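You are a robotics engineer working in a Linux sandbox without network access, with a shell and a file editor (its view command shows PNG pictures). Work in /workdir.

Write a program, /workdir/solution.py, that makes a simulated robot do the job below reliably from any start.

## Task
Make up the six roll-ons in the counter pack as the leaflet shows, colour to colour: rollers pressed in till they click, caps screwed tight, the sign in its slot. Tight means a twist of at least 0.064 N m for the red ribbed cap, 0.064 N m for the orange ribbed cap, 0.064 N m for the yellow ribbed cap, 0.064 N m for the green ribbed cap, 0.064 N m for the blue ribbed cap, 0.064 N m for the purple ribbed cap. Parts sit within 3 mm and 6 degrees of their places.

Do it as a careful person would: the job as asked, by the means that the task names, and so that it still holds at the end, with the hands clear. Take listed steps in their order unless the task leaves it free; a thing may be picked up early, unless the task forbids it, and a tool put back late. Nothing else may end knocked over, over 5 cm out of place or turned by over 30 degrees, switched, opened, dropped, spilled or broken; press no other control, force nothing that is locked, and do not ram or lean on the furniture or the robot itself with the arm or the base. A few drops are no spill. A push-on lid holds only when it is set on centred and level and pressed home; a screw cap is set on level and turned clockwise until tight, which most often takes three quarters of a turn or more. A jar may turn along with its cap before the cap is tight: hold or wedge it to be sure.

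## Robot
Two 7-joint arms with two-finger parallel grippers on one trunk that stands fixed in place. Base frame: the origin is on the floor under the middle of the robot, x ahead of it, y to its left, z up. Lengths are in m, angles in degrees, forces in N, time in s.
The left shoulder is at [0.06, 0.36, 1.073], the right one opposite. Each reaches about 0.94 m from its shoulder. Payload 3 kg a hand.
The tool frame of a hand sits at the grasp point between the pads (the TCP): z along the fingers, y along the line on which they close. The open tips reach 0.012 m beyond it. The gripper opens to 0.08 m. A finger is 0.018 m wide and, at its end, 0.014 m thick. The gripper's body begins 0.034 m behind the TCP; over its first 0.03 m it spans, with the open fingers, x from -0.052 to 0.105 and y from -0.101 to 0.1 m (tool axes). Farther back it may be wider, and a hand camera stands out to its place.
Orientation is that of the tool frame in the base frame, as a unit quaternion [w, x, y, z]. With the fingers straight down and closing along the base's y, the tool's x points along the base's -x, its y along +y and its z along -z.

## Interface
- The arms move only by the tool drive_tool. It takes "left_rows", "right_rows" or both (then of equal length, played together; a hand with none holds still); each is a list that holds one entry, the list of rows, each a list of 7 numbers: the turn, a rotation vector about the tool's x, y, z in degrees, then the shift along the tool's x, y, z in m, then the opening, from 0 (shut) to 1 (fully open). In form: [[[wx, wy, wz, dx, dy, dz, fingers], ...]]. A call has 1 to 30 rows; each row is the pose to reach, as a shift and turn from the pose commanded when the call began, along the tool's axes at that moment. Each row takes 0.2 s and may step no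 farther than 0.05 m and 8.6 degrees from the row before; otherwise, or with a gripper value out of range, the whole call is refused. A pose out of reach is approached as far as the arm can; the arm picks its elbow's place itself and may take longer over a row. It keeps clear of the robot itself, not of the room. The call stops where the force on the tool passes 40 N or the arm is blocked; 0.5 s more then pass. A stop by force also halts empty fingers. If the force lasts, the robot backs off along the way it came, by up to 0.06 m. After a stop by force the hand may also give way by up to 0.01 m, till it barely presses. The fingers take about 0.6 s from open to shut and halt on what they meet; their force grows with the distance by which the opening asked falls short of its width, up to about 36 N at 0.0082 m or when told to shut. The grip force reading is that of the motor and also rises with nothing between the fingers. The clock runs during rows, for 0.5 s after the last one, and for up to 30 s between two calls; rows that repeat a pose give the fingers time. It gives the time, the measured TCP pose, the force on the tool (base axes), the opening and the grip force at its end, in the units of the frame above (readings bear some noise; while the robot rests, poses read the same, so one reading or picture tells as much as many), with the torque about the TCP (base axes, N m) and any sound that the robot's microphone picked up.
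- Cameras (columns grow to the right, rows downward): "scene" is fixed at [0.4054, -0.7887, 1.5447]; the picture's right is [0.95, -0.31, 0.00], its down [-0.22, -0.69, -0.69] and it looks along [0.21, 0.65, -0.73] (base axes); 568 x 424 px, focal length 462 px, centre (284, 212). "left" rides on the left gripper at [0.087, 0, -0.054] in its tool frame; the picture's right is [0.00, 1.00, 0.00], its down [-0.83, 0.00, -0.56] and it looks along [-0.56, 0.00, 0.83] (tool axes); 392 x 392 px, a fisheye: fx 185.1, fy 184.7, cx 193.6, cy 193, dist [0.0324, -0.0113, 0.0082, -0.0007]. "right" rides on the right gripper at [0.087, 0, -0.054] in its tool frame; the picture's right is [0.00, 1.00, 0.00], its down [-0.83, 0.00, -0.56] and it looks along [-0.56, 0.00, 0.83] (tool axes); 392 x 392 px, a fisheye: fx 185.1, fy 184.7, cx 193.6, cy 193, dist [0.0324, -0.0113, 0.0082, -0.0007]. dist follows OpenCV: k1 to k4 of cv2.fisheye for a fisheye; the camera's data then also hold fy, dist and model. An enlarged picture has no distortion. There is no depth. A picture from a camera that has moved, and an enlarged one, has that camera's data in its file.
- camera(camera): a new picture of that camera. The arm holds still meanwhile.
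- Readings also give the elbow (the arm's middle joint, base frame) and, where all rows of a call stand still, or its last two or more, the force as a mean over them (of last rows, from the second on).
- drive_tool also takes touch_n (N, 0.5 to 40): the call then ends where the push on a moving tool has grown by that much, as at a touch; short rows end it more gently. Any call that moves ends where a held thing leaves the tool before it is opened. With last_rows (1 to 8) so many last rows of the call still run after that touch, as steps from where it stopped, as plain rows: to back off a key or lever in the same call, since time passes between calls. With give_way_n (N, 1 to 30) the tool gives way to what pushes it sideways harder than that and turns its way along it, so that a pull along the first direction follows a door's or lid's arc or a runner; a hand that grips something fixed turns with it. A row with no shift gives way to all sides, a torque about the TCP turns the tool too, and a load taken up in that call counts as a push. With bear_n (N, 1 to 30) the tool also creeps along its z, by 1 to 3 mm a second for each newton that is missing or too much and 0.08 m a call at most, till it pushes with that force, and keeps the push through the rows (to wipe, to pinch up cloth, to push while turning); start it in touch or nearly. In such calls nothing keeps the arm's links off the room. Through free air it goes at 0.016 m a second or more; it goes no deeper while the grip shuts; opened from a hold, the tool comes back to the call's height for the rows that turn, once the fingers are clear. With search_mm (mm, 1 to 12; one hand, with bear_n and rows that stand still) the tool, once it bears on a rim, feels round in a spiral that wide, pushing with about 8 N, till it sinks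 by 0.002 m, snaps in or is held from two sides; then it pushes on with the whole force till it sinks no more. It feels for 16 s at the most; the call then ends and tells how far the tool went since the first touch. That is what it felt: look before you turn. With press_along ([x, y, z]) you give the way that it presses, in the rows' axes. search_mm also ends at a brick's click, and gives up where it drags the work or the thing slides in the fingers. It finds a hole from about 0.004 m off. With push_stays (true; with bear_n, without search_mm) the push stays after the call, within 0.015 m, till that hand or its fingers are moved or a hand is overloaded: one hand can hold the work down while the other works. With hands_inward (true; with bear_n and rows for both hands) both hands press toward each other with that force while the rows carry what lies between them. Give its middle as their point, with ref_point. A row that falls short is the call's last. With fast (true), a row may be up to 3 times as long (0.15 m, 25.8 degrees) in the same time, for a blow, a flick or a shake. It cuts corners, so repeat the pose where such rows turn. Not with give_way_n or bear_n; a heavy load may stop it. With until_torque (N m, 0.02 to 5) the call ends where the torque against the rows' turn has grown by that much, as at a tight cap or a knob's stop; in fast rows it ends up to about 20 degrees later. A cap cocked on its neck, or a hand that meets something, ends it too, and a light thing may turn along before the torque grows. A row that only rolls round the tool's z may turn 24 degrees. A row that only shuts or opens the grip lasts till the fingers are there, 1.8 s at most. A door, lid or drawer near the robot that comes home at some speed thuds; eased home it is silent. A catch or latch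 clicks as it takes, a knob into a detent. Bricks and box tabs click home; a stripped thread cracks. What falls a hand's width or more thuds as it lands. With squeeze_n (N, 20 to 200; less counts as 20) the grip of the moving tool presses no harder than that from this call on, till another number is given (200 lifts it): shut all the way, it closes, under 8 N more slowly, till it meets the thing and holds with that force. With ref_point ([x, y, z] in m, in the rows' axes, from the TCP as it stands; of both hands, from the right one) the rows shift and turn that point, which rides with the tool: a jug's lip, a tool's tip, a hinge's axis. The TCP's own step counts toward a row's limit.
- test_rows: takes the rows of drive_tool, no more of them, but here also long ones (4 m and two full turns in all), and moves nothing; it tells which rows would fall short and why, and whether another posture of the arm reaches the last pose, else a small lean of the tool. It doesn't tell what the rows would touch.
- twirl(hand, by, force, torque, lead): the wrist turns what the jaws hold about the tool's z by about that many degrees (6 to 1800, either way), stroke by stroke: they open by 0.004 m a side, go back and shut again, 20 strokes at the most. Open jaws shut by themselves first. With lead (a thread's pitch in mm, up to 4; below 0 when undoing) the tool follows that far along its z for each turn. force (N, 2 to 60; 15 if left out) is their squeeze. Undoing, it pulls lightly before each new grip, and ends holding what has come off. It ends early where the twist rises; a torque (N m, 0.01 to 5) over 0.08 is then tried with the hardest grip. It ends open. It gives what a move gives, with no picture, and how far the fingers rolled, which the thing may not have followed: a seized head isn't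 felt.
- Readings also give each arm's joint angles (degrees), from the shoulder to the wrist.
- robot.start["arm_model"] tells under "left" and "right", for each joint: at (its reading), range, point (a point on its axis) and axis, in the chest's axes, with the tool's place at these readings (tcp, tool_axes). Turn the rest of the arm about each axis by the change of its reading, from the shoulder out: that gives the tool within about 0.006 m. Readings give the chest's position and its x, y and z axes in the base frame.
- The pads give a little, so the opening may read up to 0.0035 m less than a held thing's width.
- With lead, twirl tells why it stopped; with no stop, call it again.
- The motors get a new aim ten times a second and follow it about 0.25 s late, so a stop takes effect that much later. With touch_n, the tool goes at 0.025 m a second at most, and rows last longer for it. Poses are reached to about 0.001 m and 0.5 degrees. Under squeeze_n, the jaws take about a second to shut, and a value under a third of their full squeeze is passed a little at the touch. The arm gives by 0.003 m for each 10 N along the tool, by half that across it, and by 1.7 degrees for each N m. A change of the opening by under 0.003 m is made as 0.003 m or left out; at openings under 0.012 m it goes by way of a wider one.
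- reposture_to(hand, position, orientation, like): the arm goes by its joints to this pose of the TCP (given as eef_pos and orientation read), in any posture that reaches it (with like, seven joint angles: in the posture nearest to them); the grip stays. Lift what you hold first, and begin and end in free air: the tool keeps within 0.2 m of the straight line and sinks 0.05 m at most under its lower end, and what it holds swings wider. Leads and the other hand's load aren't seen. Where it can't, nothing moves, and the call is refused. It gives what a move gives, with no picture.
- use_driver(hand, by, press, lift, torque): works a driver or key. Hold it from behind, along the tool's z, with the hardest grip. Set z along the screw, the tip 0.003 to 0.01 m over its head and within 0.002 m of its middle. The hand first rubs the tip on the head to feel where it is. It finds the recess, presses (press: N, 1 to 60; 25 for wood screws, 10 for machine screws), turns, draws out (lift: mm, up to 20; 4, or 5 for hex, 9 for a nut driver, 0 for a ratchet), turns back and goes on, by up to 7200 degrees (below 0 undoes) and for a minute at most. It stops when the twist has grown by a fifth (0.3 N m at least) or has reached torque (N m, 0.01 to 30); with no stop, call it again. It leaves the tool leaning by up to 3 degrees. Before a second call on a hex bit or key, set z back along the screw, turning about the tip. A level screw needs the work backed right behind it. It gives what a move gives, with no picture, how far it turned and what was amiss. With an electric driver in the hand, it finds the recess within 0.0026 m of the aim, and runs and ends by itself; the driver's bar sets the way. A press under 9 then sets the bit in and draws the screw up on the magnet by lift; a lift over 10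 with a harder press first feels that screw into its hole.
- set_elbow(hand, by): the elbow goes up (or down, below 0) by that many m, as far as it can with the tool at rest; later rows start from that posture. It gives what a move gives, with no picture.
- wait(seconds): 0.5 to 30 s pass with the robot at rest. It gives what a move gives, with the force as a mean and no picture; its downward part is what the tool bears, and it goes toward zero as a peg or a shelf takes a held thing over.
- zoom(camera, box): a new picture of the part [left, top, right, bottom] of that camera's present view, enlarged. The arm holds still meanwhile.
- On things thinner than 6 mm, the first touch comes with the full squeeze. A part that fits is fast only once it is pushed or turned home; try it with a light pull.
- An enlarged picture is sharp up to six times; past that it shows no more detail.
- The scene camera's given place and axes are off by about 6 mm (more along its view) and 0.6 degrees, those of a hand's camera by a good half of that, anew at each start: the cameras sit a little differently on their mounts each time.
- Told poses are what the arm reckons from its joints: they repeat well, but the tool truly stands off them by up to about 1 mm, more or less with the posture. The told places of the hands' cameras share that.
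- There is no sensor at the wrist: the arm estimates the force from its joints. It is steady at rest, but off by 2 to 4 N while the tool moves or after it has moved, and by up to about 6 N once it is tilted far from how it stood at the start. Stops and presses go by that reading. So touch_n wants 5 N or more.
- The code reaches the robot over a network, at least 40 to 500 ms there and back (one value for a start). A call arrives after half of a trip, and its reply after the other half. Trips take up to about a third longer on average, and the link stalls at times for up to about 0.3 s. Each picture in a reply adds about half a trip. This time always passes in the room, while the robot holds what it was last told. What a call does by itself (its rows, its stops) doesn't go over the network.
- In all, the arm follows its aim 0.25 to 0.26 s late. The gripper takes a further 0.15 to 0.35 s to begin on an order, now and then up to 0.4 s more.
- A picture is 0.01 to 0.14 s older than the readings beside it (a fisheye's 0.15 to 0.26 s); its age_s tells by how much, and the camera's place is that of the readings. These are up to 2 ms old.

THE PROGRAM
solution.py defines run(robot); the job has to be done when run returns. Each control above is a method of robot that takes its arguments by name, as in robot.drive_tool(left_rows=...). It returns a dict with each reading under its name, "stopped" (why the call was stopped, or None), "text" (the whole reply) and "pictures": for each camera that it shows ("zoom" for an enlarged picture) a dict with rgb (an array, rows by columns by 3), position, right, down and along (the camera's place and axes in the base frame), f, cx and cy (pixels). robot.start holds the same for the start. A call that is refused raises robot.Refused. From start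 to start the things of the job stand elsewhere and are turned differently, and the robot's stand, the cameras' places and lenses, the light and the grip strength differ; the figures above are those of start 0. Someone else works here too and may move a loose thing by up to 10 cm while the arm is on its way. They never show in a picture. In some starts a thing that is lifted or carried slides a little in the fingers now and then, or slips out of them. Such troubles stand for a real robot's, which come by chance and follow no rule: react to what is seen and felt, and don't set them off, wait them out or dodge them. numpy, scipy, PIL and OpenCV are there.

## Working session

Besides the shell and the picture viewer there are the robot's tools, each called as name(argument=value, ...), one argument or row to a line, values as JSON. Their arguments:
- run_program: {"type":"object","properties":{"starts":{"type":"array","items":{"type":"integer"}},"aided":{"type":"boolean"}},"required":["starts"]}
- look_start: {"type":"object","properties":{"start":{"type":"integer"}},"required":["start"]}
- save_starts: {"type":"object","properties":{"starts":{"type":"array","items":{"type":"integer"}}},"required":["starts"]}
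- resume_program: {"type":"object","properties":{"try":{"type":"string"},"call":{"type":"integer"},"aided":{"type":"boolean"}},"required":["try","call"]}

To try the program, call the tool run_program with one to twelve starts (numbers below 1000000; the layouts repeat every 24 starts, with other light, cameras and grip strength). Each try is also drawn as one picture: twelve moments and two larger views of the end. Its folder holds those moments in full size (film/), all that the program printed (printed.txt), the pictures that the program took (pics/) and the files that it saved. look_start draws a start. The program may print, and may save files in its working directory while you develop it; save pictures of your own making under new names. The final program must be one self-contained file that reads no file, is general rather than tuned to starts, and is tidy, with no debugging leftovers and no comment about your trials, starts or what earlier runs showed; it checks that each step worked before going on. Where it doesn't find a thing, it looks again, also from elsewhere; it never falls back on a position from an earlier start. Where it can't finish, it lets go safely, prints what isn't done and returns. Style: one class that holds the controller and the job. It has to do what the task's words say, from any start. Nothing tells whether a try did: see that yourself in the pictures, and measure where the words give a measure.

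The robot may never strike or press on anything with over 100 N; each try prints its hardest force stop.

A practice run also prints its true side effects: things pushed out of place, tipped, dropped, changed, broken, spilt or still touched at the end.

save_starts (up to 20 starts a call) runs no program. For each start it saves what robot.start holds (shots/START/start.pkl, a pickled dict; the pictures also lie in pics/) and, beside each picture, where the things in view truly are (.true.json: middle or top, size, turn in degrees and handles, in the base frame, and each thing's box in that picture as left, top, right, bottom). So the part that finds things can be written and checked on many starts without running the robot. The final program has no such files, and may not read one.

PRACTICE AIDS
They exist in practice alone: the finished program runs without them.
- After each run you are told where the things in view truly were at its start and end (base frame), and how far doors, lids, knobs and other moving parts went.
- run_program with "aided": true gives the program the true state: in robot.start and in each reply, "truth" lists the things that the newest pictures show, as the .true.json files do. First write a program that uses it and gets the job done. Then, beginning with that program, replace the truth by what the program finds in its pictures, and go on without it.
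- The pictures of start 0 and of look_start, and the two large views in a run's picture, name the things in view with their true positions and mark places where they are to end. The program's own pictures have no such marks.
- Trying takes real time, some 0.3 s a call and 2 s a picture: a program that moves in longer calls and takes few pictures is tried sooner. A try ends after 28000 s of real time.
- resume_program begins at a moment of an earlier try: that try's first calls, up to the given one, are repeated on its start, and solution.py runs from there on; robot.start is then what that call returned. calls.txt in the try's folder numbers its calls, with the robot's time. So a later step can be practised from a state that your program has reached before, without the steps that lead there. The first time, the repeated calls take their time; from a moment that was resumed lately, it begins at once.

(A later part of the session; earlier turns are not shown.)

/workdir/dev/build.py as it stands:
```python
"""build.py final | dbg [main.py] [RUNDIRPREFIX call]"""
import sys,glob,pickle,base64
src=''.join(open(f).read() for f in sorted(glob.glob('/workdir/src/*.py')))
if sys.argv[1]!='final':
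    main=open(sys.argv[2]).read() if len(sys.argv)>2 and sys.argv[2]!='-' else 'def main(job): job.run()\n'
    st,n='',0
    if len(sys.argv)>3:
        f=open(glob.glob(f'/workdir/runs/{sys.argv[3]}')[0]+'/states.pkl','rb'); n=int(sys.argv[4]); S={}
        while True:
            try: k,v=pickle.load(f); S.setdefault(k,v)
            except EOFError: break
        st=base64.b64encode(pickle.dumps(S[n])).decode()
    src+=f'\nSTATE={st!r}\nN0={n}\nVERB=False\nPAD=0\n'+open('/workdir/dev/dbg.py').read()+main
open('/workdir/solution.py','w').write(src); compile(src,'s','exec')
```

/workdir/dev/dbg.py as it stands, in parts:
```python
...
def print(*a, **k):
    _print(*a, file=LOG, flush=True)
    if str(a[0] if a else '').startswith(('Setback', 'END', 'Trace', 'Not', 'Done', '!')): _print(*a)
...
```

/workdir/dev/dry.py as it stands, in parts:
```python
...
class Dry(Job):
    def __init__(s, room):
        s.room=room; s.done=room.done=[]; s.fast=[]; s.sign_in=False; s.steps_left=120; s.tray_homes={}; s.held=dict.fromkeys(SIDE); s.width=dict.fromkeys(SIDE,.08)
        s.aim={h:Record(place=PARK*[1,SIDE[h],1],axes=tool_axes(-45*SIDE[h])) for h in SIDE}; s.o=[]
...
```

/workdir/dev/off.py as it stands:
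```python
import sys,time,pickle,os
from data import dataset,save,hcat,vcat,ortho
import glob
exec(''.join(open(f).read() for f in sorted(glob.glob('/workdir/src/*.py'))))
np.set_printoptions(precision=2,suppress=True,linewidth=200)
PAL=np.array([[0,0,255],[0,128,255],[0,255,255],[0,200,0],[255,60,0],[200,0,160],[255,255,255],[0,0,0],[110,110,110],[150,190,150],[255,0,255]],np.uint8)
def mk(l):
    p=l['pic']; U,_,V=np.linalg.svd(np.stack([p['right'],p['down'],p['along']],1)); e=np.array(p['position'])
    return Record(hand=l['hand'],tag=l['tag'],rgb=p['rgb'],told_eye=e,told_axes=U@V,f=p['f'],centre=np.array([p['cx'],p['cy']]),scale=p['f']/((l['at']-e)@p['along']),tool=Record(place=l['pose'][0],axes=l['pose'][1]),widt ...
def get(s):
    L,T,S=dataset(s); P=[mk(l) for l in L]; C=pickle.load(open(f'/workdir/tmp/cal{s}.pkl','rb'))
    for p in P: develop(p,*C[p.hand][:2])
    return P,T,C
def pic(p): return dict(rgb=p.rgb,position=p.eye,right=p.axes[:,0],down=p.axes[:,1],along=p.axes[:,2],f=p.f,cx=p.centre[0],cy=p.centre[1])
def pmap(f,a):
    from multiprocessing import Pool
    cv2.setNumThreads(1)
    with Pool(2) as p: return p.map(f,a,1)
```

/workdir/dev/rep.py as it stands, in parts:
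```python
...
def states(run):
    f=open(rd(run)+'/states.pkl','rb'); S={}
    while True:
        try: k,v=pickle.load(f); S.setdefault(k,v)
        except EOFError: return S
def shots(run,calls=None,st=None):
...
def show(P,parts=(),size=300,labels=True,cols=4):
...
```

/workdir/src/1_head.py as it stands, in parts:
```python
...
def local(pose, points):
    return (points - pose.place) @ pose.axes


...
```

```bash
cd /workdir; export OMP_NUM_THREADS=1 OPENBLAS_NUM_THREADS=1; sed -i 's/s.done=room.done=\[\];/s.done=room.done=[]; s.failures=room.failures=[];/' dev/dry.py; cd dev; timeout 500 python3 dry.py "[12,17,5,1]"; cd ..; python3 dev/build.py dbg -
cat dev/lg.sh
```

```text
12: W[-5. -2.]W[-4. -2.]W[-5. -4.]DHDDDTlG[-9.  0.]D hfhf(-1.9)hf(-2.3)hTrG[-9.  1.]f(-0.9)hf(-3.3)h Hhh(-0.7)fhhTrG[-1. -4.]fh STlG[9. 0.]TrG[9. 3.] L0.705 R0.771 crowd -1 t69
17: W[-5. -4.]W[-6. -4.]W[-5. -4.]DDDDDD FHf(-0.7)hf(-1.3)hF(-2.3)HTrG[-9. -3.]fhF(-3.1)h HhhHfhf(-2.0)h STrG[9. 3.] L0.678 R0.803 crowd -1 t85
1: W[-5. -2.]W[-4. -2.]W[-5. -2.]DDDDHTlG[-9.  0.]D(-1.3) hfhf(-0.6)hfhF(-2.4)hf(-4.5)f(-1.2)h hhhfhfhF(-1.1)H STlG[9. 0.] L0.706 R0.813 crowd -1 t56
5: W[-2. -6.]HDDDHTlG[-9.  2.]F(-0.6)H FHfhf(-1.6)hf(-1.8)hf(-2.3)hTrG[-0. -4.]f(-1.0)H H(-0.8)hhhf(-2.3)hf(-2.9)h STlG[ 9. -2.]TrG[0. 4.] L0.706 R0.773 crowd -1 t87
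#!/bin/bash
# lg.sh run from to : compact log between call numbers
python3 - "$@" <<'P'
import sys,re,glob
run,a,b=sys.argv[1],int(sys.argv[2]),int(sys.argv[3]); n=0; skip=sys.argv[4] if len(sys.argv)>4 else 'presence'
for l in open(glob.glob(f'/workdir/runs/{run}*')[0]+'/log.txt'):
    m=re.search(r'\[(\d+)[\] ]',l[:16])
    if m: n=int(m.group(1))
    if a<=n<=b and not re.search(skip,l): print(re.sub(r' F\[.*?\]| c\d+ q\S+(?=\])| mount.*','',l.rstrip())[:200])
P
```

run_program(
  starts=[2,4,7,10,15,16,18,19,20,21,22,23],
  aided=true,
)

```text
start 2: the program ran to its end; ended at 3197 s after 1618 calls; force stops 0; side effects: none; picture: runs/044_start2/film.png
truly, at the start (base frame, m): counter pack middle [0.72, 0.092, 0.755], turned -76.0 degrees; red slim bottle middle [0.589, 0.484, 0.778], turned -121.0 degrees; orange slim bottle middle [0.62, 0.289, 0.778], turned 27.0 degrees; yellow slim bottle middle [0.771, 0.531, 0.756], turned 103.0 degrees; green slim bottle middle [0.624, 0.357, 0.778], turned -88.0 degrees; blue slim bottle middle [0.767, 0.337, 0.778], turned 40.0 degrees; purple slim bottle middle [0.61, 0.333, 0.765], turned -25.0 degrees; black sign middle [0.788, 0.433, 0.805], turned -78.0 degrees; roller plug middle [0.802, -0.264, 0.753], turned 101.0 degrees; red ribbed cap middle [0.725, -0.197, 0.757], turned 12.0 degrees; roller plug middle [0.607, -0.386, 0.747], turned -172.0 degrees; orange ribbed cap middle [0.679, -0.334, 0.757], turned -146.0 degrees; roller plug middle [0.825, -0.321, 0.753], turned -178.0 degrees; yellow ribbed cap middle [0.923, -0.166, 0.75], turned -151.0 degrees; roller plug middle [0.595, -0.127, 0.753], turned -177.0 degrees; green ribbed cap middle [0.545, -0.244, 0.75], turned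 -126.0 degrees
truly, at the end (base frame, m): counter pack middle [0.659, 0.062, 0.755], turned -77.0 degrees; red slim bottle middle [0.658, 0.126, 0.778], turned 91.0 degrees; orange slim bottle middle [0.672, 0.065, 0.778], turned -99.0 degrees; yellow slim bottle middle [0.687, 0.005, 0.778], turned 107.0 degrees; green slim bottle middle [0.609, 0.114, 0.778], turned 120.0 degrees; blue slim bottle middle [0.623, 0.054, 0.778], turned 83.0 degrees; purple slim bottle middle [0.638, -0.006, 0.778], turned 164.0 degrees; black sign middle [0.708, 0.074, 0.807], turned -77.0 degrees; red ribbed cap middle [0.658, 0.126, 0.814], turned 29.0 degrees; roller plug middle [0.638, -0.006, 0.813], turned -171.0 degrees; orange ribbed cap middle [0.672, 0.065, 0.814], turned -6.0 degrees; yellow ribbed cap middle [0.687, 0.005, 0.814], turned -13.0 degrees; roller plug middle [0.609, 0.114, 0.813], turned 19.0 degrees; green ribbed cap middle [0.609, 0.114, 0.814], turned -8.0 degrees; roller plug middle [0.623, 0.054, 0.813], turned -22.0 degrees; blue ribbed cap middle [0.623, 0.054, 0.814], turned -46.0 degrees
Done.
END 1618 calls t 3197.0 cpu 149 done 18 fast 18 sign True

start 4: the program ran to its end; ended at 3542 s after 1579 calls; force stops 0; side effects: none; picture: runs/044_start4/film.png
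truly, at the start (base frame, m): counter pack middle [0.79, 0.04, 0.755], turned 71.0 degrees; red slim bottle middle [0.768, 0.399, 0.778], turned 54.0 degrees; orange slim bottle middle [0.64, 0.255, 0.778], turned -142.0 degrees; yellow slim bottle middle [0.807, 0.271, 0.778], turned 71.0 degrees; green slim bottle middle [0.657, 0.553, 0.75], turned -174.0 degrees; blue slim bottle middle [0.62, 0.377, 0.778], turned 84.0 degrees; purple slim bottle middle [0.544, 0.336, 0.772], turned 176.0 degrees; black sign middle [0.813, 0.376, 0.805], turned -88.0 degrees; roller plug middle [0.607, -0.11, 0.753], turned 28.0 degrees; red ribbed cap middle [0.861, -0.142, 0.75], turned -15.0 degrees; roller plug middle [0.731, -0.268, 0.753], turned -2.0 degrees; orange ribbed cap middle [0.651, -0.336, 0.757], turned 52.0 degrees; roller plug middle [0.654, -0.168, 0.753], turned -17.0 degrees; yellow ribbed cap middle [0.762, -0.186, 0.757], turned -67.0 degrees; roller plug middle [0.543, -0.266, 0.747], turned 174.0 degrees; green ribbed cap middle [0.596, -0.163, 0.757], turned -117.0 degrees
truly, at the end (base frame, m): counter pack middle [0.64, 0.035, 0.755], turned 71.0 degrees; red slim bottle middle [0.607, -0.018, 0.778], turned -139.0 degrees; orange slim bottle middle [0.627, 0.04, 0.778], turned 38.0 degrees; yellow slim bottle middle [0.648, 0.099, 0.778], turned -141.0 degrees; green slim bottle middle [0.654, -0.035, 0.778], turned -175.0 degrees; blue slim bottle middle [0.674, 0.024, 0.778], turned -33.0 degrees; purple slim bottle middle [0.695, 0.082, 0.778], turned 37.0 degrees; black sign middle [0.593, 0.052, 0.807], turned 71.0 degrees; roller plug middle [0.674, 0.024, 0.813], turned 13.0 degrees; red ribbed cap middle [0.607, -0.018, 0.814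], turned -135.0 degrees; roller plug middle [0.695, 0.082, 0.813], turned 2.0 degrees; orange ribbed cap middle [0.627, 0.04, 0.814], turned 14.0 degrees; roller plug middle [0.648, 0.099, 0.813], turned 19.0 degrees; yellow ribbed cap middle [0.648, 0.099, 0.814], turned 21.0 degrees; roller plug middle [0.607, -0.018, 0.813], turned 0.0 degrees; green ribbed cap middle [0.654, -0.035, 0.814], turned -45.0 degrees
Setback: the fingers met something beside the cap.
Done.
END 1579 calls t 3541.4 cpu 116 done 18 fast 18 sign True

start 7: the program ran to its end; ended at 3239 s after 1673 calls; force stops 0; side effects: none; picture: runs/044_start7/film.png
truly, at the start (base frame, m): counter pack middle [0.731, 0.075, 0.755], turned -16.0 degrees; red slim bottle middle [0.874, 0.338, 0.75], turned -85.0 degrees; orange slim bottle middle [0.863, 0.441, 0.772], turned 31.0 degrees; yellow slim bottle middle [0.738, 0.256, 0.772], turned 34.0 degrees; green slim bottle middle [0.597, 0.32, 0.756], turned -77.0 degrees; blue slim bottle middle [0.73, 0.346, 0.778], turned 6.0 degrees; purple slim bottle middle [0.587, 0.397, 0.778], turned -87.0 degrees; black sign middle [0.779, 0.439, 0.805], turned -87.0 degrees; roller plug middle [0.685, -0.374, 0.747], turned -36.0 degrees; red ribbed cap middle [0.714, -0.317, 0.756], turned 46.0 degrees; roller plug middle [0.732, -0.166, 0.753], turned 166.0 degrees; orange ribbed cap middle [0.581, -0.222, 0.757], turned -2.0 degrees; roller plug middle [0.749, -0.316, 0.753], turned 156.0 degrees; yellow ribbed cap middle [0.594, -0.115, 0.756], turned 26.0 degrees; roller plug middle [0.606, -0.21, 0.753], turned 178.0 degrees; green ribbed cap middle [0.641, -0.334, 0.757], turned -174.0 degrees
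truly, at the end (base frame, m): counter pack middle [0.659, 0.077, 0.755], turned -17.0 degrees; red slim bottle middle [0.603, 0.11, 0.778], turned 114.0 degrees; orange slim bottle middle [0.663, 0.091, 0.778], turned 78.0 degrees; yellow slim bottle middle [0.722, 0.072, 0.778], turned -119.0 degrees; green slim bottle middle [0.588, 0.062, 0.778], turned 153.0 degrees; blue slim bottle middle [0.648, 0.043, 0.778], turned 168.0 degrees; purple slim bottle middle [0.707, 0.024, 0.778], turned 129.0 degrees; black sign middle [0.673, 0.122, 0.807], turned -17.0 degrees; roller plug middle [0.603, 0.11, 0.813], turned 8.0 degrees; red ribbed cap middle [0.603, 0.11, 0.814], turned -8.0 degrees; roller plug middle [0.707, 0.024, 0.813], turned -7.0 degrees; orange ribbed cap middle [0.663, 0.091, 0.814], turned 17.0 degrees; roller plug middle [0.588, 0.062, 0.813], turned -9.0 degrees; yellow ribbed cap middle [0.722, 0.072, 0.814], turned -1.0 degrees; roller plug middle [0.648, 0.043, 0.813], turned -43.0 degrees; green ribbed cap middle [0.588, 0.062, 0.814], turned 136.0 degrees
Setback: the cap slipped out of the fingers.
Done.
END 1673 calls t 3238.5 cpu 161 done 18 fast 18 sign True

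start 10: the program ran to its end; ended at 4099 s after 2074 calls; force stops 0; side effects: none; picture: runs/044_start10/film.png
truly, at the start (base frame, m): counter pack middle [0.825, 0.099, 0.755], turned -3.0 degrees; red slim bottle middle [0.652, 0.274, 0.756], turned 89.0 degrees; orange slim bottle middle [0.654, 0.443, 0.778], turned 147.0 degrees; yellow slim bottle middle [0.654, 0.319, 0.778], turned -130.0 degrees; green slim bottle middle [0.813, 0.28, 0.778], turned -87.0 degrees; blue slim bottle middle [0.804, 0.375, 0.778], turned -156.0 degrees; purple slim bottle middle [0.595, 0.318, 0.772], turned -178.0 degrees; black sign middle [0.851, 0.335, 0.805], turned -90.0 degrees; roller plug middle [0.914, -0.226, 0.747], turned -156.0 degrees; red ribbed cap middle [0.781, -0.327, 0.756], turned 51.0 degrees; roller plug middle [0.827, -0.202, 0.753], turned -22.0 degrees; orange ribbed cap middle [0.702, -0.199, 0.757], turned 117.0 degrees; roller plug middle [0.637, -0.446, 0.747], turned -103.0 degrees; yellow ribbed cap middle [0.639, -0.227, 0.756], turned 71.0 degrees; roller plug middle [0.918, -0.316, 0.747], turned -161.0 degrees; green ribbed cap middle [0.699, -0.409, 0.757], turned 89.0 degrees
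truly, at the end (base frame, m): counter pack middle [0.679, 0.038, 0.755], turned -2.0 degrees; red slim bottle middle [0.618, 0.054, 0.778], turned -4.0 degrees; orange slim bottle middle [0.679, 0.052, 0.778], turned -133.0 degrees; yellow slim bottle middle [0.742, 0.05, 0.778], turned 139.0 degrees; green slim bottle middle [0.615, 0.004, 0.778], turned 137.0 degrees; blue slim bottle middle [0.678, 0.002, 0.778], turned -30.0 degrees; purple slim bottle middle [0.74, 0.0, 0.778], turned 124.0 degrees; black sign middle [0.681, 0.087, 0.807], turned -2.0 degrees; red ribbed cap middle [0.618, 0.054, 0.814], turned 48.0 degrees; roller plug middle [0.742, 0.05, 0.813], turned -8.0 degrees; orange ribbed cap middle [0.679, 0.052, 0.814], turned 21.0 degrees; roller plug middle [0.615, 0.004, 0.813], turned -171.0 degrees; yellow ribbed cap middle [0.742, 0.05, 0.814], turned -7.0 degrees; green ribbed cap middle [0.615, 0.004, 0.814], turned -106.0 degrees; roller plug middle [0.74, 0.0, 0.813], turned -90.0 degrees; blue ribbed cap middle [0.678, 0.002, 0.814], turned -14.0 degrees
Setback: the plug slipped out of the fingers.
Setback: the cap slipped out of the fingers.
Setback: the grip on the cap reads 0.0 mm.
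Done.
END 2074 calls t 4099.1 cpu 177 done 18 fast 18 sign True

start 15: the program ran to its end; ended at 1952 s after 1062 calls; force stops 0; side effects: ro roller on the floor; picture: runs/044_start15/film.png
truly, at the start (base frame, m): counter pack middle [0.783, 0.156, 0.755], turned -174.0 degrees; red slim bottle middle [0.614, 0.497, 0.778], turned 46.0 degrees; orange slim bottle middle [0.629, 0.418, 0.778], turned -111.0 degrees; yellow slim bottle middle [0.743, 0.519, 0.778], turned -127.0 degrees; green slim bottle middle [0.805, 0.426, 0.778], turned 173.0 degrees; blue slim bottle middle [0.779, 0.272, 0.757], turned -15.0 degrees; purple slim bottle middle [0.701, 0.58, 0.772], turned -150.0 degrees; black sign middle [0.839, 0.422, 0.805], turned -84.0 degrees; roller plug middle [0.735, -0.077, 0.753], turned -29.0 degrees; red ribbed cap middle [0.652, -0.14, 0.757], turned 154.0 degrees; roller plug middle [0.792, -0.14, 0.753], turned 83.0 degrees; orange ribbed cap middle [0.815, -0.219, 0.757], turned 97.0 degrees; roller plug middle [0.652, -0.29, 0.753], turned 20.0 degrees; yellow ribbed cap middle [0.857, -0.163, 0.757], turned -174.0 degrees; roller plug middle [0.603, -0.244, 0.747], turned -71.0 degrees; green ribbed cap middle [0.92, -0.224, 0.751], turned -15.0 degrees
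truly, at the end (base frame, m): counter pack middle [0.676, 0.04, 0.755], turned -175.0 degrees; red slim bottle middle [0.739, 0.032, 0.778], turned -104.0 degrees; orange slim bottle middle [0.677, 0.027, 0.778], turned 99.0 degrees; yellow slim bottle middle [0.616, 0.021, 0.778], turned -166.0 degrees; green slim bottle middle [0.735, 0.082, 0.778], turned 28.0 degrees; blue slim bottle middle [0.673, 0.076, 0.778], turned 78.0 degrees; purple slim bottle middle [0.612, 0.071, 0.778], turned 60.0 degrees; black sign middle [0.839, 0.422, 0.805], turned -84.0 degrees; roller plug middle [0.677, 0.027, 0.813], turned -13.0 degrees; red ribbed cap middle [0.65, -0.141, 0.757], turned -21.0 degrees; roller plug middle [0.616, 0.021, 0.813], turned 10.0 degrees; orange ribbed cap middle [0.813, -0.22, 0.757], turned 93.0 degrees; roller plug middle [0.612, 0.071, 0.813], turned -12.0 degrees; yellow ribbed cap middle [0.856, -0.164, 0.757], turned -172.0 degrees; roller plug middle [0.532, -0.317, 0.011], turned -162.0 degrees; green ribbed cap middle [0.92, -0.224, 0.751], turned -15.0 degrees
Setback: the plug has moved.
Setback: the grip on the plug reads 4.1 mm.
Setback: there is no plug at the green hole.
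Setback: there is no plug at the green hole.
Setback: there is no plug at the green hole.
Trace too many setbacks
END 1062 calls t 1951.5 cpu 181 done 11 fast 11 sign False

start 16: the program ran to its end; ended at 3380 s after 1707 calls; force stops 0; side effects: none; picture: runs/044_start16/film.png
truly, at the start (base frame, m): counter pack middle [0.673, 0.115, 0.755], turned -93.0 degrees; red slim bottle middle [0.749, 0.421, 0.778], turned 1.0 degrees; orange slim bottle middle [0.547, 0.319, 0.772], turned 99.0 degrees; yellow slim bottle middle [0.608, 0.497, 0.766], turned -35.0 degrees; green slim bottle middle [0.681, 0.338, 0.778], turned 5.0 degrees; blue slim bottle middle [0.701, 0.256, 0.75], turned -6.0 degrees; purple slim bottle middle [0.717, 0.579, 0.757], turned -17.0 degrees; black sign middle [0.801, 0.435, 0.805], turned -90.0 degrees; roller plug middle [0.548, -0.21, 0.747], turned -133.0 degrees; red ribbed cap middle [0.774, -0.32, 0.75], turned 162.0 degrees; roller plug middle [0.86, -0.093, 0.747], turned 146.0 degrees; orange ribbed cap middle [0.583, -0.17, 0.757], turned 7.0 degrees; roller plug middle [0.763, -0.203, 0.753], turned 109.0 degrees; yellow ribbed cap middle [0.785, -0.271, 0.757], turned 62.0 degrees; roller plug middle [0.81, -0.11, 0.753], turned 82.0 degrees; green ribbed cap middle [0.556, -0.032, 0.75], turned -131.0 degrees
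truly, at the end (base frame, m): counter pack middle [0.616, 0.091, 0.755], turned -92.0 degrees; red slim bottle middle [0.632, 0.153, 0.778], turned 175.0 degrees; orange slim bottle middle [0.631, 0.091, 0.778], turned 96.0 degrees; yellow slim bottle middle [0.628, 0.029, 0.778], turned 169.0 degrees; green slim bottle middle [0.583, 0.155, 0.778], turned -136.0 degrees; blue slim bottle middle [0.58, 0.093, 0.778], turned -87.0 degrees; purple slim bottle middle [0.578, 0.031, 0.778], turned -148.0 degrees; black sign middle [0.667, 0.089, 0.807], turned -92.0 degrees; roller plug middle [0.583, 0.155, 0.813], turned -22.0 degrees; red ribbed cap middle [0.632, 0.153, 0.814], turned -99.0 degrees; orange ribbed cap middle [0.631, 0.091, 0.814], turned -31.0 degrees; roller plug middle [0.631, 0.091, 0.813], turned -1.0 degrees; yellow ribbed cap middle [0.628, 0.029, 0.814], turned -29.0 degrees; roller plug middle [0.628, 0.029, 0.813], turned -8.0 degrees; green ribbed cap middle [0.583, 0.155, 0.814], turned -6.0 degrees; roller plug middle [0.578, 0.031, 0.813], turned -33.0 degrees
Setback: the plug has moved.
Done.
END 1707 calls t 3379.7 cpu 180 done 18 fast 18 sign True

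start 18: the program ran to its end; ended at 3740 s after 1767 calls; force stops 0; side effects: none; picture: runs/044_start18/film.png
truly, at the start (base frame, m): counter pack middle [0.762, 0.035, 0.755], turned 22.0 degrees; red slim bottle middle [0.647, 0.302, 0.778], turned 116.0 degrees; orange slim bottle middle [0.635, 0.192, 0.772], turned -84.0 degrees; yellow slim bottle middle [0.826, 0.417, 0.756], turned 0.0 degrees; green slim bottle middle [0.829, 0.166, 0.75], turned 178.0 degrees; blue slim bottle middle [0.907, 0.237, 0.772], turned 108.0 degrees; purple slim bottle middle [0.749, 0.5, 0.75], turned 1.0 degrees; black sign middle [0.851, 0.335, 0.805], turned -90.0 degrees; roller plug middle [0.833, -0.299, 0.753], turned -178.0 degrees; red ribbed cap middle [0.846, -0.174, 0.757], turned -96.0 degrees; roller plug middle [0.799, -0.325, 0.753], turned -40.0 degrees; orange ribbed cap middle [0.838, -0.264, 0.757], turned 32.0 degrees; roller plug middle [0.638, -0.196, 0.753], turned -126.0 degrees; yellow ribbed cap middle [0.801, -0.375, 0.757], turned 76.0 degrees; roller plug middle [0.716, -0.423, 0.747], turned -15.0 degrees; green ribbed cap middle [0.637, -0.259, 0.757], turned -151.0 degrees
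truly, at the end (base frame, m): counter pack middle [0.688, 0.035, 0.755], turned 21.0 degrees; red slim bottle middle [0.625, 0.026, 0.778], turned 57.0 degrees; orange slim bottle middle [0.683, 0.048, 0.778], turned 122.0 degrees; yellow slim bottle middle [0.741, 0.07, 0.778], turned 135.0 degrees; green slim bottle middle [0.643, -0.021, 0.778], turned 153.0 degrees; blue slim bottle middle [0.701, 0.001, 0.778], turned 54.0 degrees; purple slim bottle middle [0.759, 0.024, 0.778], turned -9.0 degrees; black sign middle [0.671, 0.08, 0.807], turned 21.0 degrees; red ribbed cap middle [0.625, 0.026, 0.814], turned 86.0 degrees; orange ribbed cap middle [0.683, 0.048, 0.814], turned 20.0 degrees; roller plug middle [0.625, 0.026, 0.813], turned -10.0 degrees; yellow ribbed cap middle [0.741, 0.07, 0.814], turned -39.0 degrees; roller plug middle [0.759, 0.024, 0.813], turned -59.0 degrees; green ribbed cap middle [0.643, -0.021, 0.814], turned -168.0 degrees; roller plug middle [0.643, -0.021, 0.813], turned 34.0 degrees; blue ribbed cap middle [0.701, 0.001, 0.814], turned -44.0 degrees
!  sight pack err [0.3 1.5] 0.2 moved [ 0.5 -0.6] 0.1 HELD bottle [ 3.8 -0.3  1.8] tilt 8 (est 0)
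Done.
END 1767 calls t 3740.1 cpu 150 done 18 fast 18 sign True

start 19: the program ran to its end; ended at 3407 s after 1761 calls; force stops 0; side effects: none; picture: runs/044_start19/film.png
truly, at the start (base frame, m): counter pack middle [0.754, 0.124, 0.755], turned -58.0 degrees; red slim bottle middle [0.613, 0.296, 0.782], turned -81.0 degrees; orange slim bottle middle [0.592, 0.578, 0.75], turned -170.0 degrees; yellow slim bottle middle [0.646, 0.383, 0.778], turned -118.0 degrees; green slim bottle middle [0.658, 0.591, 0.75], turned 10.0 degrees; blue slim bottle middle [0.627, 0.472, 0.778], turned 40.0 degrees; purple slim bottle middle [0.639, 0.428, 0.778], turned -38.0 degrees; black sign middle [0.827, 0.444, 0.805], turned -80.0 degrees; roller plug middle [0.725, 0.012, 0.747], turned 87.0 degrees; red ribbed cap middle [0.816, 0.029, 0.751], turned 68.0 degrees; roller plug middle [0.739, -0.325, 0.747], turned 73.0 degrees; orange ribbed cap middle [0.593, -0.208, 0.757], turned -107.0 degrees; roller plug middle [0.545, -0.228, 0.747], turned -143.0 degrees; yellow ribbed cap middle [0.804, -0.278, 0.757], turned 169.0 degrees; roller plug middle [0.555, -0.011, 0.747], turned 23.0 degrees; green ribbed cap middle [0.719, -0.269, 0.757], turned -174.0 degrees
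truly, at the end (base frame, m): counter pack middle [0.66, 0.118, 0.755], turned -58.0 degrees; red slim bottle middle [0.638, 0.178, 0.778], turned 131.0 degrees; orange slim bottle middle [0.671, 0.126, 0.778], turned 166.0 degrees; yellow slim bottle middle [0.705, 0.073, 0.778], turned 98.0 degrees; green slim bottle middle [0.596, 0.152, 0.778], turned 149.0 degrees; blue slim bottle middle [0.629, 0.099, 0.778], turned -6.0 degrees; purple slim bottle middle [0.662, 0.046, 0.778], turned -36.0 degrees; black sign middle [0.702, 0.144, 0.807], turned -58.0 degrees; roller plug middle [0.596, 0.152, 0.813], turned -71.0 degrees; red ribbed cap middle [0.638, 0.178, 0.814], turned 59.0 degrees; orange ribbed cap middle [0.671, 0.126, 0.814], turned 24.0 degrees; roller plug middle [0.638, 0.178, 0.813], turned 107.0 degrees; yellow ribbed cap middle [0.705, 0.073, 0.814], turned -15.0 degrees; roller plug middle [0.662, 0.046, 0.813], turned -162.0 degrees; green ribbed cap middle [0.596, 0.152, 0.814], turned -154.0 degrees; roller plug middle [0.671, 0.126, 0.813], turned 18.0 degrees
Setback: the grip on the cap reads 0.0 mm.
Setback: the grip on the cap reads 0.0 mm.
Done.
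END 1761 calls t 3407.4 cpu 142 done 18 fast 18 sign True

start 20: the program ran to its end; ended at 4168 s after 1986 calls; force stops 0; side effects: none; picture: runs/044_start20/film.png
truly, at the start (base frame, m): counter pack middle [0.732, 0.029, 0.755], turned -66.0 degrees; red slim bottle middle [0.582, 0.256, 0.778], turned 130.0 degrees; orange slim bottle middle [0.87, 0.293, 0.75], turned 91.0 degrees; yellow slim bottle middle [0.82, 0.381, 0.782], turned -104.0 degrees; green slim bottle middle [0.749, 0.285, 0.778], turned 93.0 degrees; blue slim bottle middle [0.693, 0.433, 0.778], turned -128.0 degrees; purple slim bottle middle [0.594, 0.193, 0.782], turned 131.0 degrees; black sign middle [0.78, 0.322, 0.805], turned -90.0 degrees; roller plug middle [0.7, -0.508, 0.747], turned -162.0 degrees; red ribbed cap middle [0.771, -0.224, 0.757], turned -80.0 degrees; roller plug middle [0.545, -0.285, 0.747], turned 142.0 degrees; orange ribbed cap middle [0.806, -0.42, 0.757], turned 73.0 degrees; roller plug middle [0.707, -0.22, 0.753], turned -160.0 degrees; yellow ribbed cap middle [0.649, -0.423, 0.756], turned 147.0 degrees; roller plug middle [0.868, -0.335, 0.747], turned 41.0 degrees; green ribbed cap middle [0.724, -0.263, 0.757], turned 15.0 degrees
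truly, at the end (base frame, m): counter pack middle [0.686, 0.028, 0.755], turned -66.0 degrees; red slim bottle middle [0.674, 0.09, 0.778], turned -25.0 degrees; orange slim bottle middle [0.699, 0.034, 0.778], turned -70.0 degrees; yellow slim bottle middle [0.724, -0.023, 0.778], turned 73.0 degrees; green slim bottle middle [0.628, 0.07, 0.778], turned 159.0 degrees; blue slim bottle middle [0.653, 0.013, 0.778], turned 81.0 degrees; purple slim bottle middle [0.679, -0.043, 0.778], turned -77.0 degrees; black sign middle [0.731, 0.048, 0.807], turned -66.0 degrees; roller plug middle [0.724, -0.023, 0.813], turned 95.0 degrees; red ribbed cap middle [0.674, 0.09, 0.814], turned 173.0 degrees; roller plug middle [0.679, -0.043, 0.813], turned 2.0 degrees; orange ribbed cap middle [0.699, 0.034, 0.814], turned -13.0 degrees; roller plug middle [0.653, 0.013, 0.813], turned -9.0 degrees; yellow ribbed cap middle [0.724, -0.023, 0.814], turned 19.0 degrees; roller plug middle [0.628, 0.07, 0.813], turned 177.0 degrees; green ribbed cap middle [0.628, 0.07, 0.814], turned 19.0 degrees
Setback: the plug slipped out of the fingers.
Setback: the cap slipped out of the fingers.
Setback: the cap slipped out of the fingers.
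Setback: the cap slipped out of the fingers.
Trace too many setbacks
END 1986 calls t 4165.2 cpu 186 done 18 fast 18 sign True

start 21: the program ran to its end; ended at 3628 s after 1595 calls; force stops 2, the hardest at 40 N; side effects: none; picture: runs/044_start21/film.png
truly, at the start (base frame, m): counter pack middle [0.685, 0.074, 0.755], turned -161.0 degrees; red slim bottle middle [0.687, 0.361, 0.778], turned 13.0 degrees; orange slim bottle middle [0.762, 0.353, 0.778], turned 3.0 degrees; yellow slim bottle middle [0.79, 0.221, 0.778], turned -29.0 degrees; green slim bottle middle [0.611, 0.409, 0.778], turned 104.0 degrees; blue slim bottle middle [0.546, 0.32, 0.772], turned 49.0 degrees; purple slim bottle middle [0.682, 0.482, 0.772], turned 177.0 degrees; black sign middle [0.801, 0.335, 0.805], turned -90.0 degrees; roller plug middle [0.821, -0.269, 0.753], turned -151.0 degrees; red ribbed cap middle [0.811, -0.328, 0.757], turned -130.0 degrees; roller plug middle [0.772, -0.379, 0.753], turned 158.0 degrees; orange ribbed cap middle [0.58, -0.375, 0.757], turned -172.0 degrees; roller plug middle [0.786, -0.198, 0.753], turned -156.0 degrees; yellow ribbed cap middle [0.776, -0.124, 0.75], turned 13.0 degrees; roller plug middle [0.594, -0.329, 0.753], turned 81.0 degrees; green ribbed cap middle [0.824, -0.381, 0.757], turned 179.0 degrees
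truly, at the end (base frame, m): counter pack middle [0.643, 0.038, 0.755], turned -158.0 degrees; red slim bottle middle [0.706, 0.048, 0.778], turned -99.0 degrees; orange slim bottle middle [0.648, 0.024, 0.778], turned 125.0 degrees; yellow slim bottle middle [0.591, 0.001, 0.778], turned 151.0 degrees; green slim bottle middle [0.687, 0.095, 0.778], turned -54.0 degrees; blue slim bottle middle [0.629, 0.071, 0.778], turned -90.0 degrees; purple slim bottle middle [0.572, 0.048, 0.778], turned 33.0 degrees; black sign middle [0.662, -0.01, 0.807], turned -158.0 degrees; red ribbed cap middle [0.706, 0.048, 0.814], turned 18.0 degrees; roller plug middle [0.629, 0.071, 0.813], turned -2.0 degrees; orange ribbed cap middle [0.648, 0.024, 0.814], turned -46.0 degrees; yellow ribbed cap middle [0.591, 0.001, 0.814], turned -83.0 degrees; roller plug middle [0.572, 0.048, 0.813], turned 19.0 degrees; green ribbed cap middle [0.687, 0.095, 0.814], turned -40.0 degrees; roller plug middle [0.591, 0.001, 0.813], turned -114.0 degrees; blue ribbed cap middle [0.629, 0.071, 0.814], turned 164.0 degrees
Setback: the cap slipped out of the fingers.
Done.
END 1595 calls t 3628.2 cpu 117 done 18 fast 18 sign True

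start 22: the program ran to its end; ended at 3730 s after 1825 calls; force stops 1, the hardest at 40 N; side effects: none; picture: runs/044_start22/film.png
truly, at the start (base frame, m): counter pack middle [0.722, 0.121, 0.755], turned 54.0 degrees; red slim bottle middle [0.871, 0.553, 0.75], turned -89.0 degrees; orange slim bottle middle [0.652, 0.313, 0.756], turned 55.0 degrees; yellow slim bottle middle [0.77, 0.427, 0.778], turned 162.0 degrees; green slim bottle middle [0.685, 0.575, 0.778], turned -97.0 degrees; blue slim bottle middle [0.587, 0.359, 0.778], turned -129.0 degrees; purple slim bottle middle [0.852, 0.292, 0.772], turned 83.0 degrees; black sign middle [0.799, 0.474, 0.805], turned -85.0 degrees; roller plug middle [0.589, -0.07, 0.753], turned -33.0 degrees; red ribbed cap middle [0.871, -0.057, 0.751], turned -4.0 degrees; roller plug middle [0.642, -0.035, 0.747], turned -179.0 degrees; orange ribbed cap middle [0.545, 0.027, 0.75], turned -88.0 degrees; roller plug middle [0.705, -0.334, 0.747], turned -70.0 degrees; yellow ribbed cap middle [0.651, -0.344, 0.751], turned -132.0 degrees; roller plug middle [0.782, -0.153, 0.753], turned -121.0 degrees; green ribbed cap middle [0.86, -0.173, 0.751], turned -20.0 degrees
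truly, at the end (base frame, m): counter pack middle [0.651, 0.055, 0.755], turned 62.0 degrees; orange slim bottle middle [0.638, 0.061, 0.778], turned 180.0 degrees; yellow slim bottle middle [0.668, 0.116, 0.778], turned 0.0 degrees; green slim bottle middle [0.653, -0.017, 0.778], turned 118.0 degrees; blue slim bottle middle [0.682, 0.037, 0.778], turned 96.0 degrees; purple slim bottle middle [0.712, 0.092, 0.778], turned -100.0 degrees; black sign middle [0.608, 0.077, 0.807], turned 62.0 degrees; roller plug middle [0.712, 0.092, 0.813], turned -126.0 degrees; red ribbed cap middle [0.609, 0.007, 0.814], turned -166.0 degrees; roller plug middle [0.668, 0.116, 0.813], turned 98.0 degrees; orange ribbed cap middle [0.638, 0.061, 0.814], turned 85.0 degrees; roller plug middle [0.609, 0.007, 0.813], turned 145.0 degrees; yellow ribbed cap middle [0.668, 0.116, 0.814], turned -155.0 degrees; roller plug middle [0.682, 0.037, 0.813], turned 1.0 degrees; green ribbed cap middle [0.653, -0.017, 0.814], turned 17.0 degrees; roller plug middle [0.638, 0.061, 0.813], turned -158.0 degrees
Setback: the left hand did not get there (stopped in row 15 (left hand): the force on the tool passed its limit at 40 N (the readings are from after the stop); the commanded pose is now the measured one).
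Done.
END 1825 calls t 3729.6 cpu 229 done 18 fast 18 sign True

start 23: the program ran to its end; ended at 3107 s after 1584 calls; force stops 0; side effects: none; picture: runs/044_start23/film.png
truly, at the start (base frame, m): counter pack middle [0.73, 0.037, 0.755], turned -2.0 degrees; red slim bottle middle [0.768, 0.367, 0.778], turned 143.0 degrees; orange slim bottle middle [0.884, 0.402, 0.75], turned -90.0 degrees; yellow slim bottle middle [0.776, 0.238, 0.772], turned 54.0 degrees; green slim bottle middle [0.769, 0.433, 0.778], turned 145.0 degrees; blue slim bottle middle [0.684, 0.445, 0.778], turned 111.0 degrees; purple slim bottle middle [0.593, 0.269, 0.778], turned 116.0 degrees; black sign middle [0.801, 0.385, 0.805], turned -90.0 degrees; roller plug middle [0.74, -0.08, 0.747], turned 1.0 degrees; red ribbed cap middle [0.794, -0.211, 0.757], turned -100.0 degrees; roller plug middle [0.798, -0.07, 0.747], turned -123.0 degrees; orange ribbed cap middle [0.542, -0.141, 0.75], turned -97.0 degrees; roller plug middle [0.609, -0.223, 0.753], turned -9.0 degrees; yellow ribbed cap middle [0.57, -0.066, 0.75], turned 44.0 degrees; roller plug middle [0.582, -0.286, 0.753], turned -62.0 degrees; green ribbed cap middle [0.829, -0.252, 0.757], turned 3.0 degrees
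truly, at the end (base frame, m): counter pack middle [0.674, 0.019, 0.755], turned -8.0 degrees; red slim bottle middle [0.615, 0.041, 0.778], turned 144.0 degrees; orange slim bottle middle [0.676, 0.033, 0.778], turned 126.0 degrees; yellow slim bottle middle [0.738, 0.024, 0.778], turned -103.0 degrees; green slim bottle middle [0.608, -0.008, 0.778], turned -134.0 degrees; blue slim bottle middle [0.669, -0.017, 0.778], turned -28.0 degrees; purple slim bottle middle [0.731, -0.025, 0.778], turned -63.0 degrees; black sign middle [0.681, 0.067, 0.807], turned -8.0 degrees; red ribbed cap middle [0.615, 0.041, 0.814], turned -13.0 degrees; orange ribbed cap middle [0.676, 0.033, 0.814], turned 25.0 degrees; roller plug middle [0.615, 0.041, 0.813], turned -8.0 degrees; yellow ribbed cap middle [0.738, 0.024, 0.814], turned 10.0 degrees; roller plug middle [0.731, -0.025, 0.813], turned -9.0 degrees; green ribbed cap middle [0.608, -0.008, 0.814], turned 15.0 degrees; roller plug middle [0.608, -0.008, 0.813], turned 17.0 degrees; blue ribbed cap middle [0.669, -0.017, 0.814], turned 15.0 degrees
Done.
END 1584 calls t 3106.6 cpu 154 done 18 fast 18 sign True
```

```bash
cd /workdir
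for s in 15; do grep -B12 -A1 "Setback: the grip\|Setback: the plug has" runs/044_start$s/log.txt | sed 's/ mount.*//' | cut -c1-200; done; grep -A12 "reads 4.1" runs/044_start15/log.txt | sed 's/ mount.*//' | cut -c1-200
```

```text
  grip 13.0 F[ 1.4 -0.8  1.2]
*[479 t939 c77 q26,-1] put_in left 2
  sight pack err [-0.3 -0.5] 0.2 moved [-0.4  0.2] -0.1 HELD plug [ 0.  -0.2 -1.7] tilt 0 (est 0)
  touch [485] short 6.1 z 822.6 F[1.1 1.  1.2]
*[488 t958 c77 q-18,-1] secure plug 2
  sight pack err [-0.2 -0.7] 0.2 moved [-0.1  0.2] 0.0
  touch [495] short 7.8 z 836.8 F[1.  0.6 0.8]
   [496] heard: snap
  bear [497] 25  at [615.5  21.1 835.3] F[ 1.3 -1.1  3.2] op 0.0
*[498 t976 c77 q-17,-1] advance plug
  INSP plug q0.67 vote 1.00 err [-0.8  0.2 -0.2] tilt 90 (est 90)
[505 t1000 c87 q-1,32] pick right fetch m-1.3 plugNone [735.8 -77.2 753.2] yaw10 lean0
Setback: the plug has moved.
*[510 t1010 c87 q-1,22] free_hands
--
  touch [751] short 6.9 z 823.3 F[ 0.9  0.7 -0.5]
*[754 t1474 c134 q-22,-1] secure plug 5
  sight pack err [-0.7 -0.4] 0.2 moved [ 0.3 -0.1] 0.0
  touch [761] short 7.7 z 836.7 F[ 0.8 -0.2  0.4]
   [762] heard: snap
  bear [763] 25  at [611.7  71.  835.6] F[ 1.1 -0.4  0.7] op 0.0
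*[764 t1492 c134 q-22,-1] advance plug
[764 t1492 c139 q-22,-1] make_room  -4.0788393635422295
  INSP plug q0.56 vote 1.00 err [-1.7  1.1 -0.2] tilt 90 (est 90)
[771 t1518 c145 q-1,0] pick right fetch m-3.9 plugNone [ 604.7 -245.1  747.2] yaw44 lean51
  touch [777] short 0.6 z 760.5 F[1.  3.7 2.2]
   [779] heard: thud, thud
Setback: the grip on the plug reads 4.1 mm.
*[779 t1535 c145 q-1,-33] free_hands
Setback: the grip on the plug reads 4.1 mm.
*[779 t1535 c145 q-1,-33] free_hands
[784 t1547 c145 q-1,-1] survey
  survey pack err [-0.5 -0.4] 0.1 sign True c4:84 c5:84 c1:81 c3:76 c2:73 c0:67 p:66
*[843 t1602 c155 q20,23] advance plug
  INSP plug q0.71 vote 1.00 err None no truth
[847 t1622 c158 q20,9] pick right fetch m-1.0 plugNone [ 633.9 -187.6  753.2] yaw81 lean0
  touch [854] short 1.5 z 759.8 F[1.1 2.6 2.4]
  grip 13.0 F[0.7 1.3 2.7]
[856 t1641 c158 q20,38] set_down right
  touch [860] short 0.4 z 754.4 F[0.9 1.5 2.5]
*[863 t1651 c159 q20,31] advance plug
  INSP plug q0.73 vote 1.00 err None no truth
```

```bash
cd /workdir/dev; export OMP_NUM_THREADS=1 OPENBLAS_NUM_THREADS=1; cat > t54.py <<'E'
from rep import *
S=states('044_start15'); st=S[764]; room=st['room']
P=shots('044_start15',range(764,780))
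p=min([p for p in room.parts if p.kind=='plug'],key=lambda p:abs(p.centre[0]-.604))
p2=min([p for p in S[779]['room'].parts+[p] if p.kind=='plug'],key=lambda p:abs(p.centre[0]-.604))
print(p, room.trays['right'].place, room.trays['right'].yaw, local(room.trays['right'],p.centre), room.front)
for t in P[-1].truth:
    if 'plug' in t['name']: print(t)
show(P,[p],size=330,cols=3,labels=False)
print(S[779]['failures'])
E
python3 t54.py
```

```text
namespace(kind='plug', colour=None, centre=array([ 0.6 , -0.24,  0.75]), axis=array([-0.37,  0.93,  0.  ]), quality=np.float64(0.5688587685234189), vote=1) [ 0.75 -0.18  0.  ] -8.881784197001252e-16 [-0.15 -0.07  0.75] 0.562
{'name': 'roller plug', 'centre': [0.677, 0.027, 0.813], 'size': [0.014, 0.014, 0.021], 'yaw': -12.0, 'tilt': 0, 'foot_top_z': [0.802, 0.823]}
{'name': 'roller plug', 'centre': [0.615, 0.021, 0.813], 'size': [0.014, 0.014, 0.021], 'yaw': 10.0, 'tilt': 0, 'foot_top_z': [0.802, 0.823]}
{'name': 'roller plug', 'centre': [0.612, 0.071, 0.813], 'size': [0.014, 0.014, 0.021], 'yaw': -12.0, 'tilt': 0, 'foot_top_z': [0.802, 0.823]}
{'name': 'roller plug', 'centre': [0.603, -0.244, 0.747], 'size': [0.014, 0.014, 0.021], 'yaw': -71.0, 'tilt': 90, 'foot_top_z': [0.74, 0.754]}
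[namespace(place=array([ 0.74, -0.07,  0.76]), axes=array([[-0.2 , -0.98,  0.  ],
       [-0.98,  0.2 ,  0.  ],
       [ 0.  ,  0.  , -1.  ]]))]
```

View /workdir/tmp/a.png

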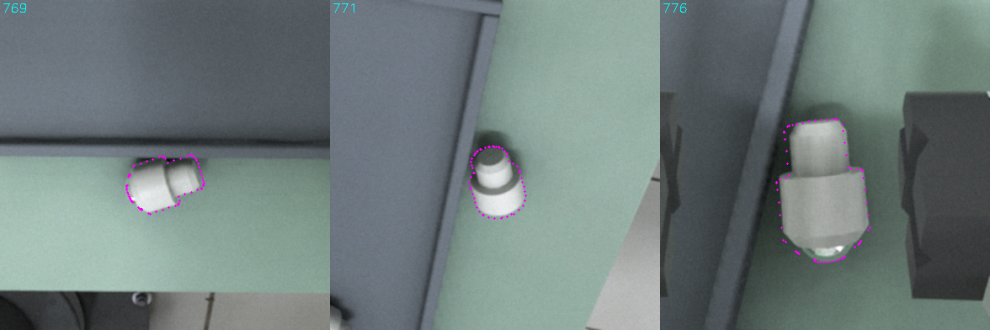

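```bash
cd /workdir; for s in 20 10 7 21; do echo "== $s"; grep -B9 "Setback" runs/044_start$s/log.txt | grep "pick\|grip\|INSP\|stopped\|heard\|Setback\|hand_over\|put_in\|set_down" | sed 's/ mount.*//; s/ F\[.*//; s/; the commanded.*//' | cut -c1-150; done
```

```text
== 20
[492 t1088 c77 q-1,4] pick right hand over m1.0 plugNone [ 700.7 -507.7  747.2] yaw76 lean0
  grip 8.6
*[501 t1105 c77 q-1,4] hand_over right
  grip 12.8
*[518 t1144 c78 q22,-0] put_in left 2
   [519] stopped in row 8 (left hand): the held thing left the tool
Setback: the plug slipped out of the fingers.
*[923 t2003 c114 q-1,34] hand_over right
  grip 20.2
*[950 t2056 c114 q22,-1] put_in left 0
   [952] stopped in row 1 (left hand): the held thing left the tool
Setback: the cap slipped out of the fingers.
  INSP cap q0.88 vote -0.13 err None no truth
[1475 t3182 c145 q14,27] pick right hand over m1.0 cap4 [ 779.3 -261.7  756.5] yaw-52 lean0
  grip 19.7
*[1483 t3198 c145 q14,24] hand_over right
   [1484] stopped in row 10 (right hand): the held thing left the tool
Setback: the cap slipped out of the fingers.
  INSP cap q0.90 vote 0.13 err None no truth
[1572 t3344 c156 q-1,-5] pick right hand over m0.9 cap5 [ 608.7 -499.3  750.5] yaw-122 lean0
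  grip 19.3
*[1580 t3360 c156 q-1,3] hand_over right
   [1583] stopped in row 4 (right hand): the held thing left the tool
Setback: the cap slipped out of the fingers.
== 10
[432 t888 c73 q2,20] pick right hand over m0.9 plugNone [ 619.3 -288.   753.2] yaw122 lean0
  grip 8.5
*[441 t903 c73 q2,16] hand_over right
  grip 13.0
*[459 t943 c74 q23,-1] put_in left 5
   [460] stopped in row 4 (left hand): the held thing left the tool
Setback: the plug slipped out of the fingers.
  INSP cap q0.86 vote 0.13 err [0.  0.3 0.5] tilt 90 (est 90)
[1273 t2660 c127 q-1,-46] pick right hand over m0.8 cap3 [ 694.  -479.3  750.5] yaw-124 lean0
  grip 19.6
*[1281 t2675 c127 q-1,-33] hand_over right
   [1282] stopped in row 9 (right hand): the held thing left the tool
Setback: the cap slipped out of the fingers.
  INSP cap q0.96 vote 0.12 err [-1.2 -0.1  0.5] tilt 90 (est 90)
[1604 t3327 c154 q17,27] pick right hand over m1.0 cap1 [ 751.2 -122.9  750.5] yaw96 lean0
  grip 19.7
*[1612 t3342 c154 q17,28] hand_over right
Setback: the grip on the cap reads 0.0 mm.
== 7
  INSP cap q0.88 vote 0.14 err [ 0.   0.7 -0.5] tilt 90 (est 90)
[1160 t2287 c107 q-1,-3] pick right hand over m1.0 cap3 [ 643.  -420.7  750.5] yaw-39 lean0
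  grip 19.2
*[1168 t2300 c107 q-1,-3] hand_over right
   [1172] stopped in row 6 (right hand): the held thing left the tool
Setback: the cap slipped out of the fingers.
== 21
  INSP cap q0.88 vote 0.14 err [-0.8 -0.9  0.5] tilt 90 (est 90)
[1076 t2512 c97 q23,-16] pick right hand over m-0.2 cap3 [ 824.8 -380.1  756.5] yaw-134 lean10
  grip 19.5
*[1084 t2528 c97 q23,-10] hand_over right
   [1088] heard: thud | stopped in row 6 (right hand): the held thing left the tool
Setback: the cap slipped out of the fingers.
```

```bash
cd /workdir; for s in 19 4; do echo "== $s"; grep -B5 "Setback" runs/044_start$s/log.txt | sed 's/ mount.*//; s/; the commanded.*//' | cut -c1-150; done; for s in 21 22; do echo "== $s"; grep -B4 -A3 "passed its" runs/044_start$s/log.txt | sed 's/ mount.*//; s/(the readings.*//' | cut -c1-150; done
```

```text
== 19
*[1286 t2605 c121 q21,9] advance cap
  INSP cap q0.67 vote 0.28 err None no truth
[1290 t2615 c121 q21,39] pick right direct m0.7 cap4 [ 757.6 -241.4  760.4] yaw-92 lean24
  touch [1297] short 2.9 z 776.1 F[0.6 2.7 5.1]
   [1298] stopped in row 1 (right hand): the held thing left the tool
Setback: the grip on the cap reads 0.0 mm.
--
  survey pack err [0.8 0. ] -0.5 sign True c0:85 c4:79
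*[1363 t2704 c127 q-1,30] advance cap
  INSP cap q0.71 vote 0.36 err None no truth
[1367 t2719 c128 q-1,36] pick right direct m0.3 cap4 [ 771.5 -230.4  758.8] yaw84 lean32
  touch [1373] short 0.4 z 772.8 F[ 1.3 -0.3  0.9]
Setback: the grip on the cap reads 0.0 mm.
== 4
  clings [1298] False true y -0.6
*[1299 t2988 c102 q-1,-24] advance cap
  INSP cap q0.57 vote 0.32 err [ 0.  3. -4.] tilt 90 (est 0)
[1303 t3002 c104 q-1,12] pick right fetch m-0.1 cap0 [ 861. -145.  754.] yaw120 lean30
  touch [1308] short 17.3 z 774.2 F[-1.6 -1.1  2.4]
Setback: the fingers met something beside the cap.
== 21
[4 t8 c0 q-16,-11] survey
  survey pack err [-0.3  0.5] -0.3 sign True b2:84 b4:84 b1:83 b0:78 b3:74 b5:69 c0:89 c4:86 c1:86 c3:79 c5:76 p:75 c2:73 p:71 p:69 p:64 p:62 p:60
[99 t192 c32 q-35,21] wipe  [-40. -50.   0.]
  touch [102] short 6.5 z 782.4 F[-0.1 -0.6  0. ]
   [103] stopped in row 7 (left hand): the force on the tool passed its limit at 40 N 
  bear [103] 14  at [683.8  84.  782.3] F[-1.  -0.7  2.1] op 72.2
[104 t230 c32 q4,21] seek_pack left
[109 t240 c33 q3,21] wipe  [ 10. -50.   0.]
--
  bear [1354] 12  at [592.8   0.7 821.9] F[-1.3 -3.1  2.8] op 19.9
  clings [1357] False true y -1.7
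  touch [1363] short 6.4 z 840.9 F[-2.5  0.3  0.1]
  grip 19.9 F[-3.1  0.3 -0.9]
   [1371] stopped in row 10 (left hand): the force on the tool passed its limit at 40 N 
  bear [1371] 30  at [594.3   0.2 819.6] F[-4.4  0.7  4.6] op 19.9
  clings [1374] False true y 2.8
*[1375 t3164 c110 q-11,-1] advance cap
== 22
  bear [692] 25  at [664.7  94.4 835.8] F[-0.7  0.2  3.6] op 0.0
*[693 t1381 c103 q-23,-1] advance plug
  INSP plug q0.54 vote 1.00 err [ 0.2  0.3 -0.2] tilt 90 (est 90)
[700 t1404 c112 q-1,38] pick left fetch m-1.6 plugNone [641.8 -35.3 747.2] yaw-8 lean20
   [704] stopped in row 15 (left hand): the force on the tool passed its limit at 40 N 
Setback: the left hand did not get there (stopped in row 15 (left hand): the force on the tool passed its limit at 40 N 
*[704 t1416 c112 q18,-1] free_hands
[708 t1424 c112 q-4,-1] survey
  survey pack err [-0.1 -0.4] 0.2 sign True c5:87 c2:78 c0:70 p:69 c3:67 c4:66 p:50 c1:42 p:37
```

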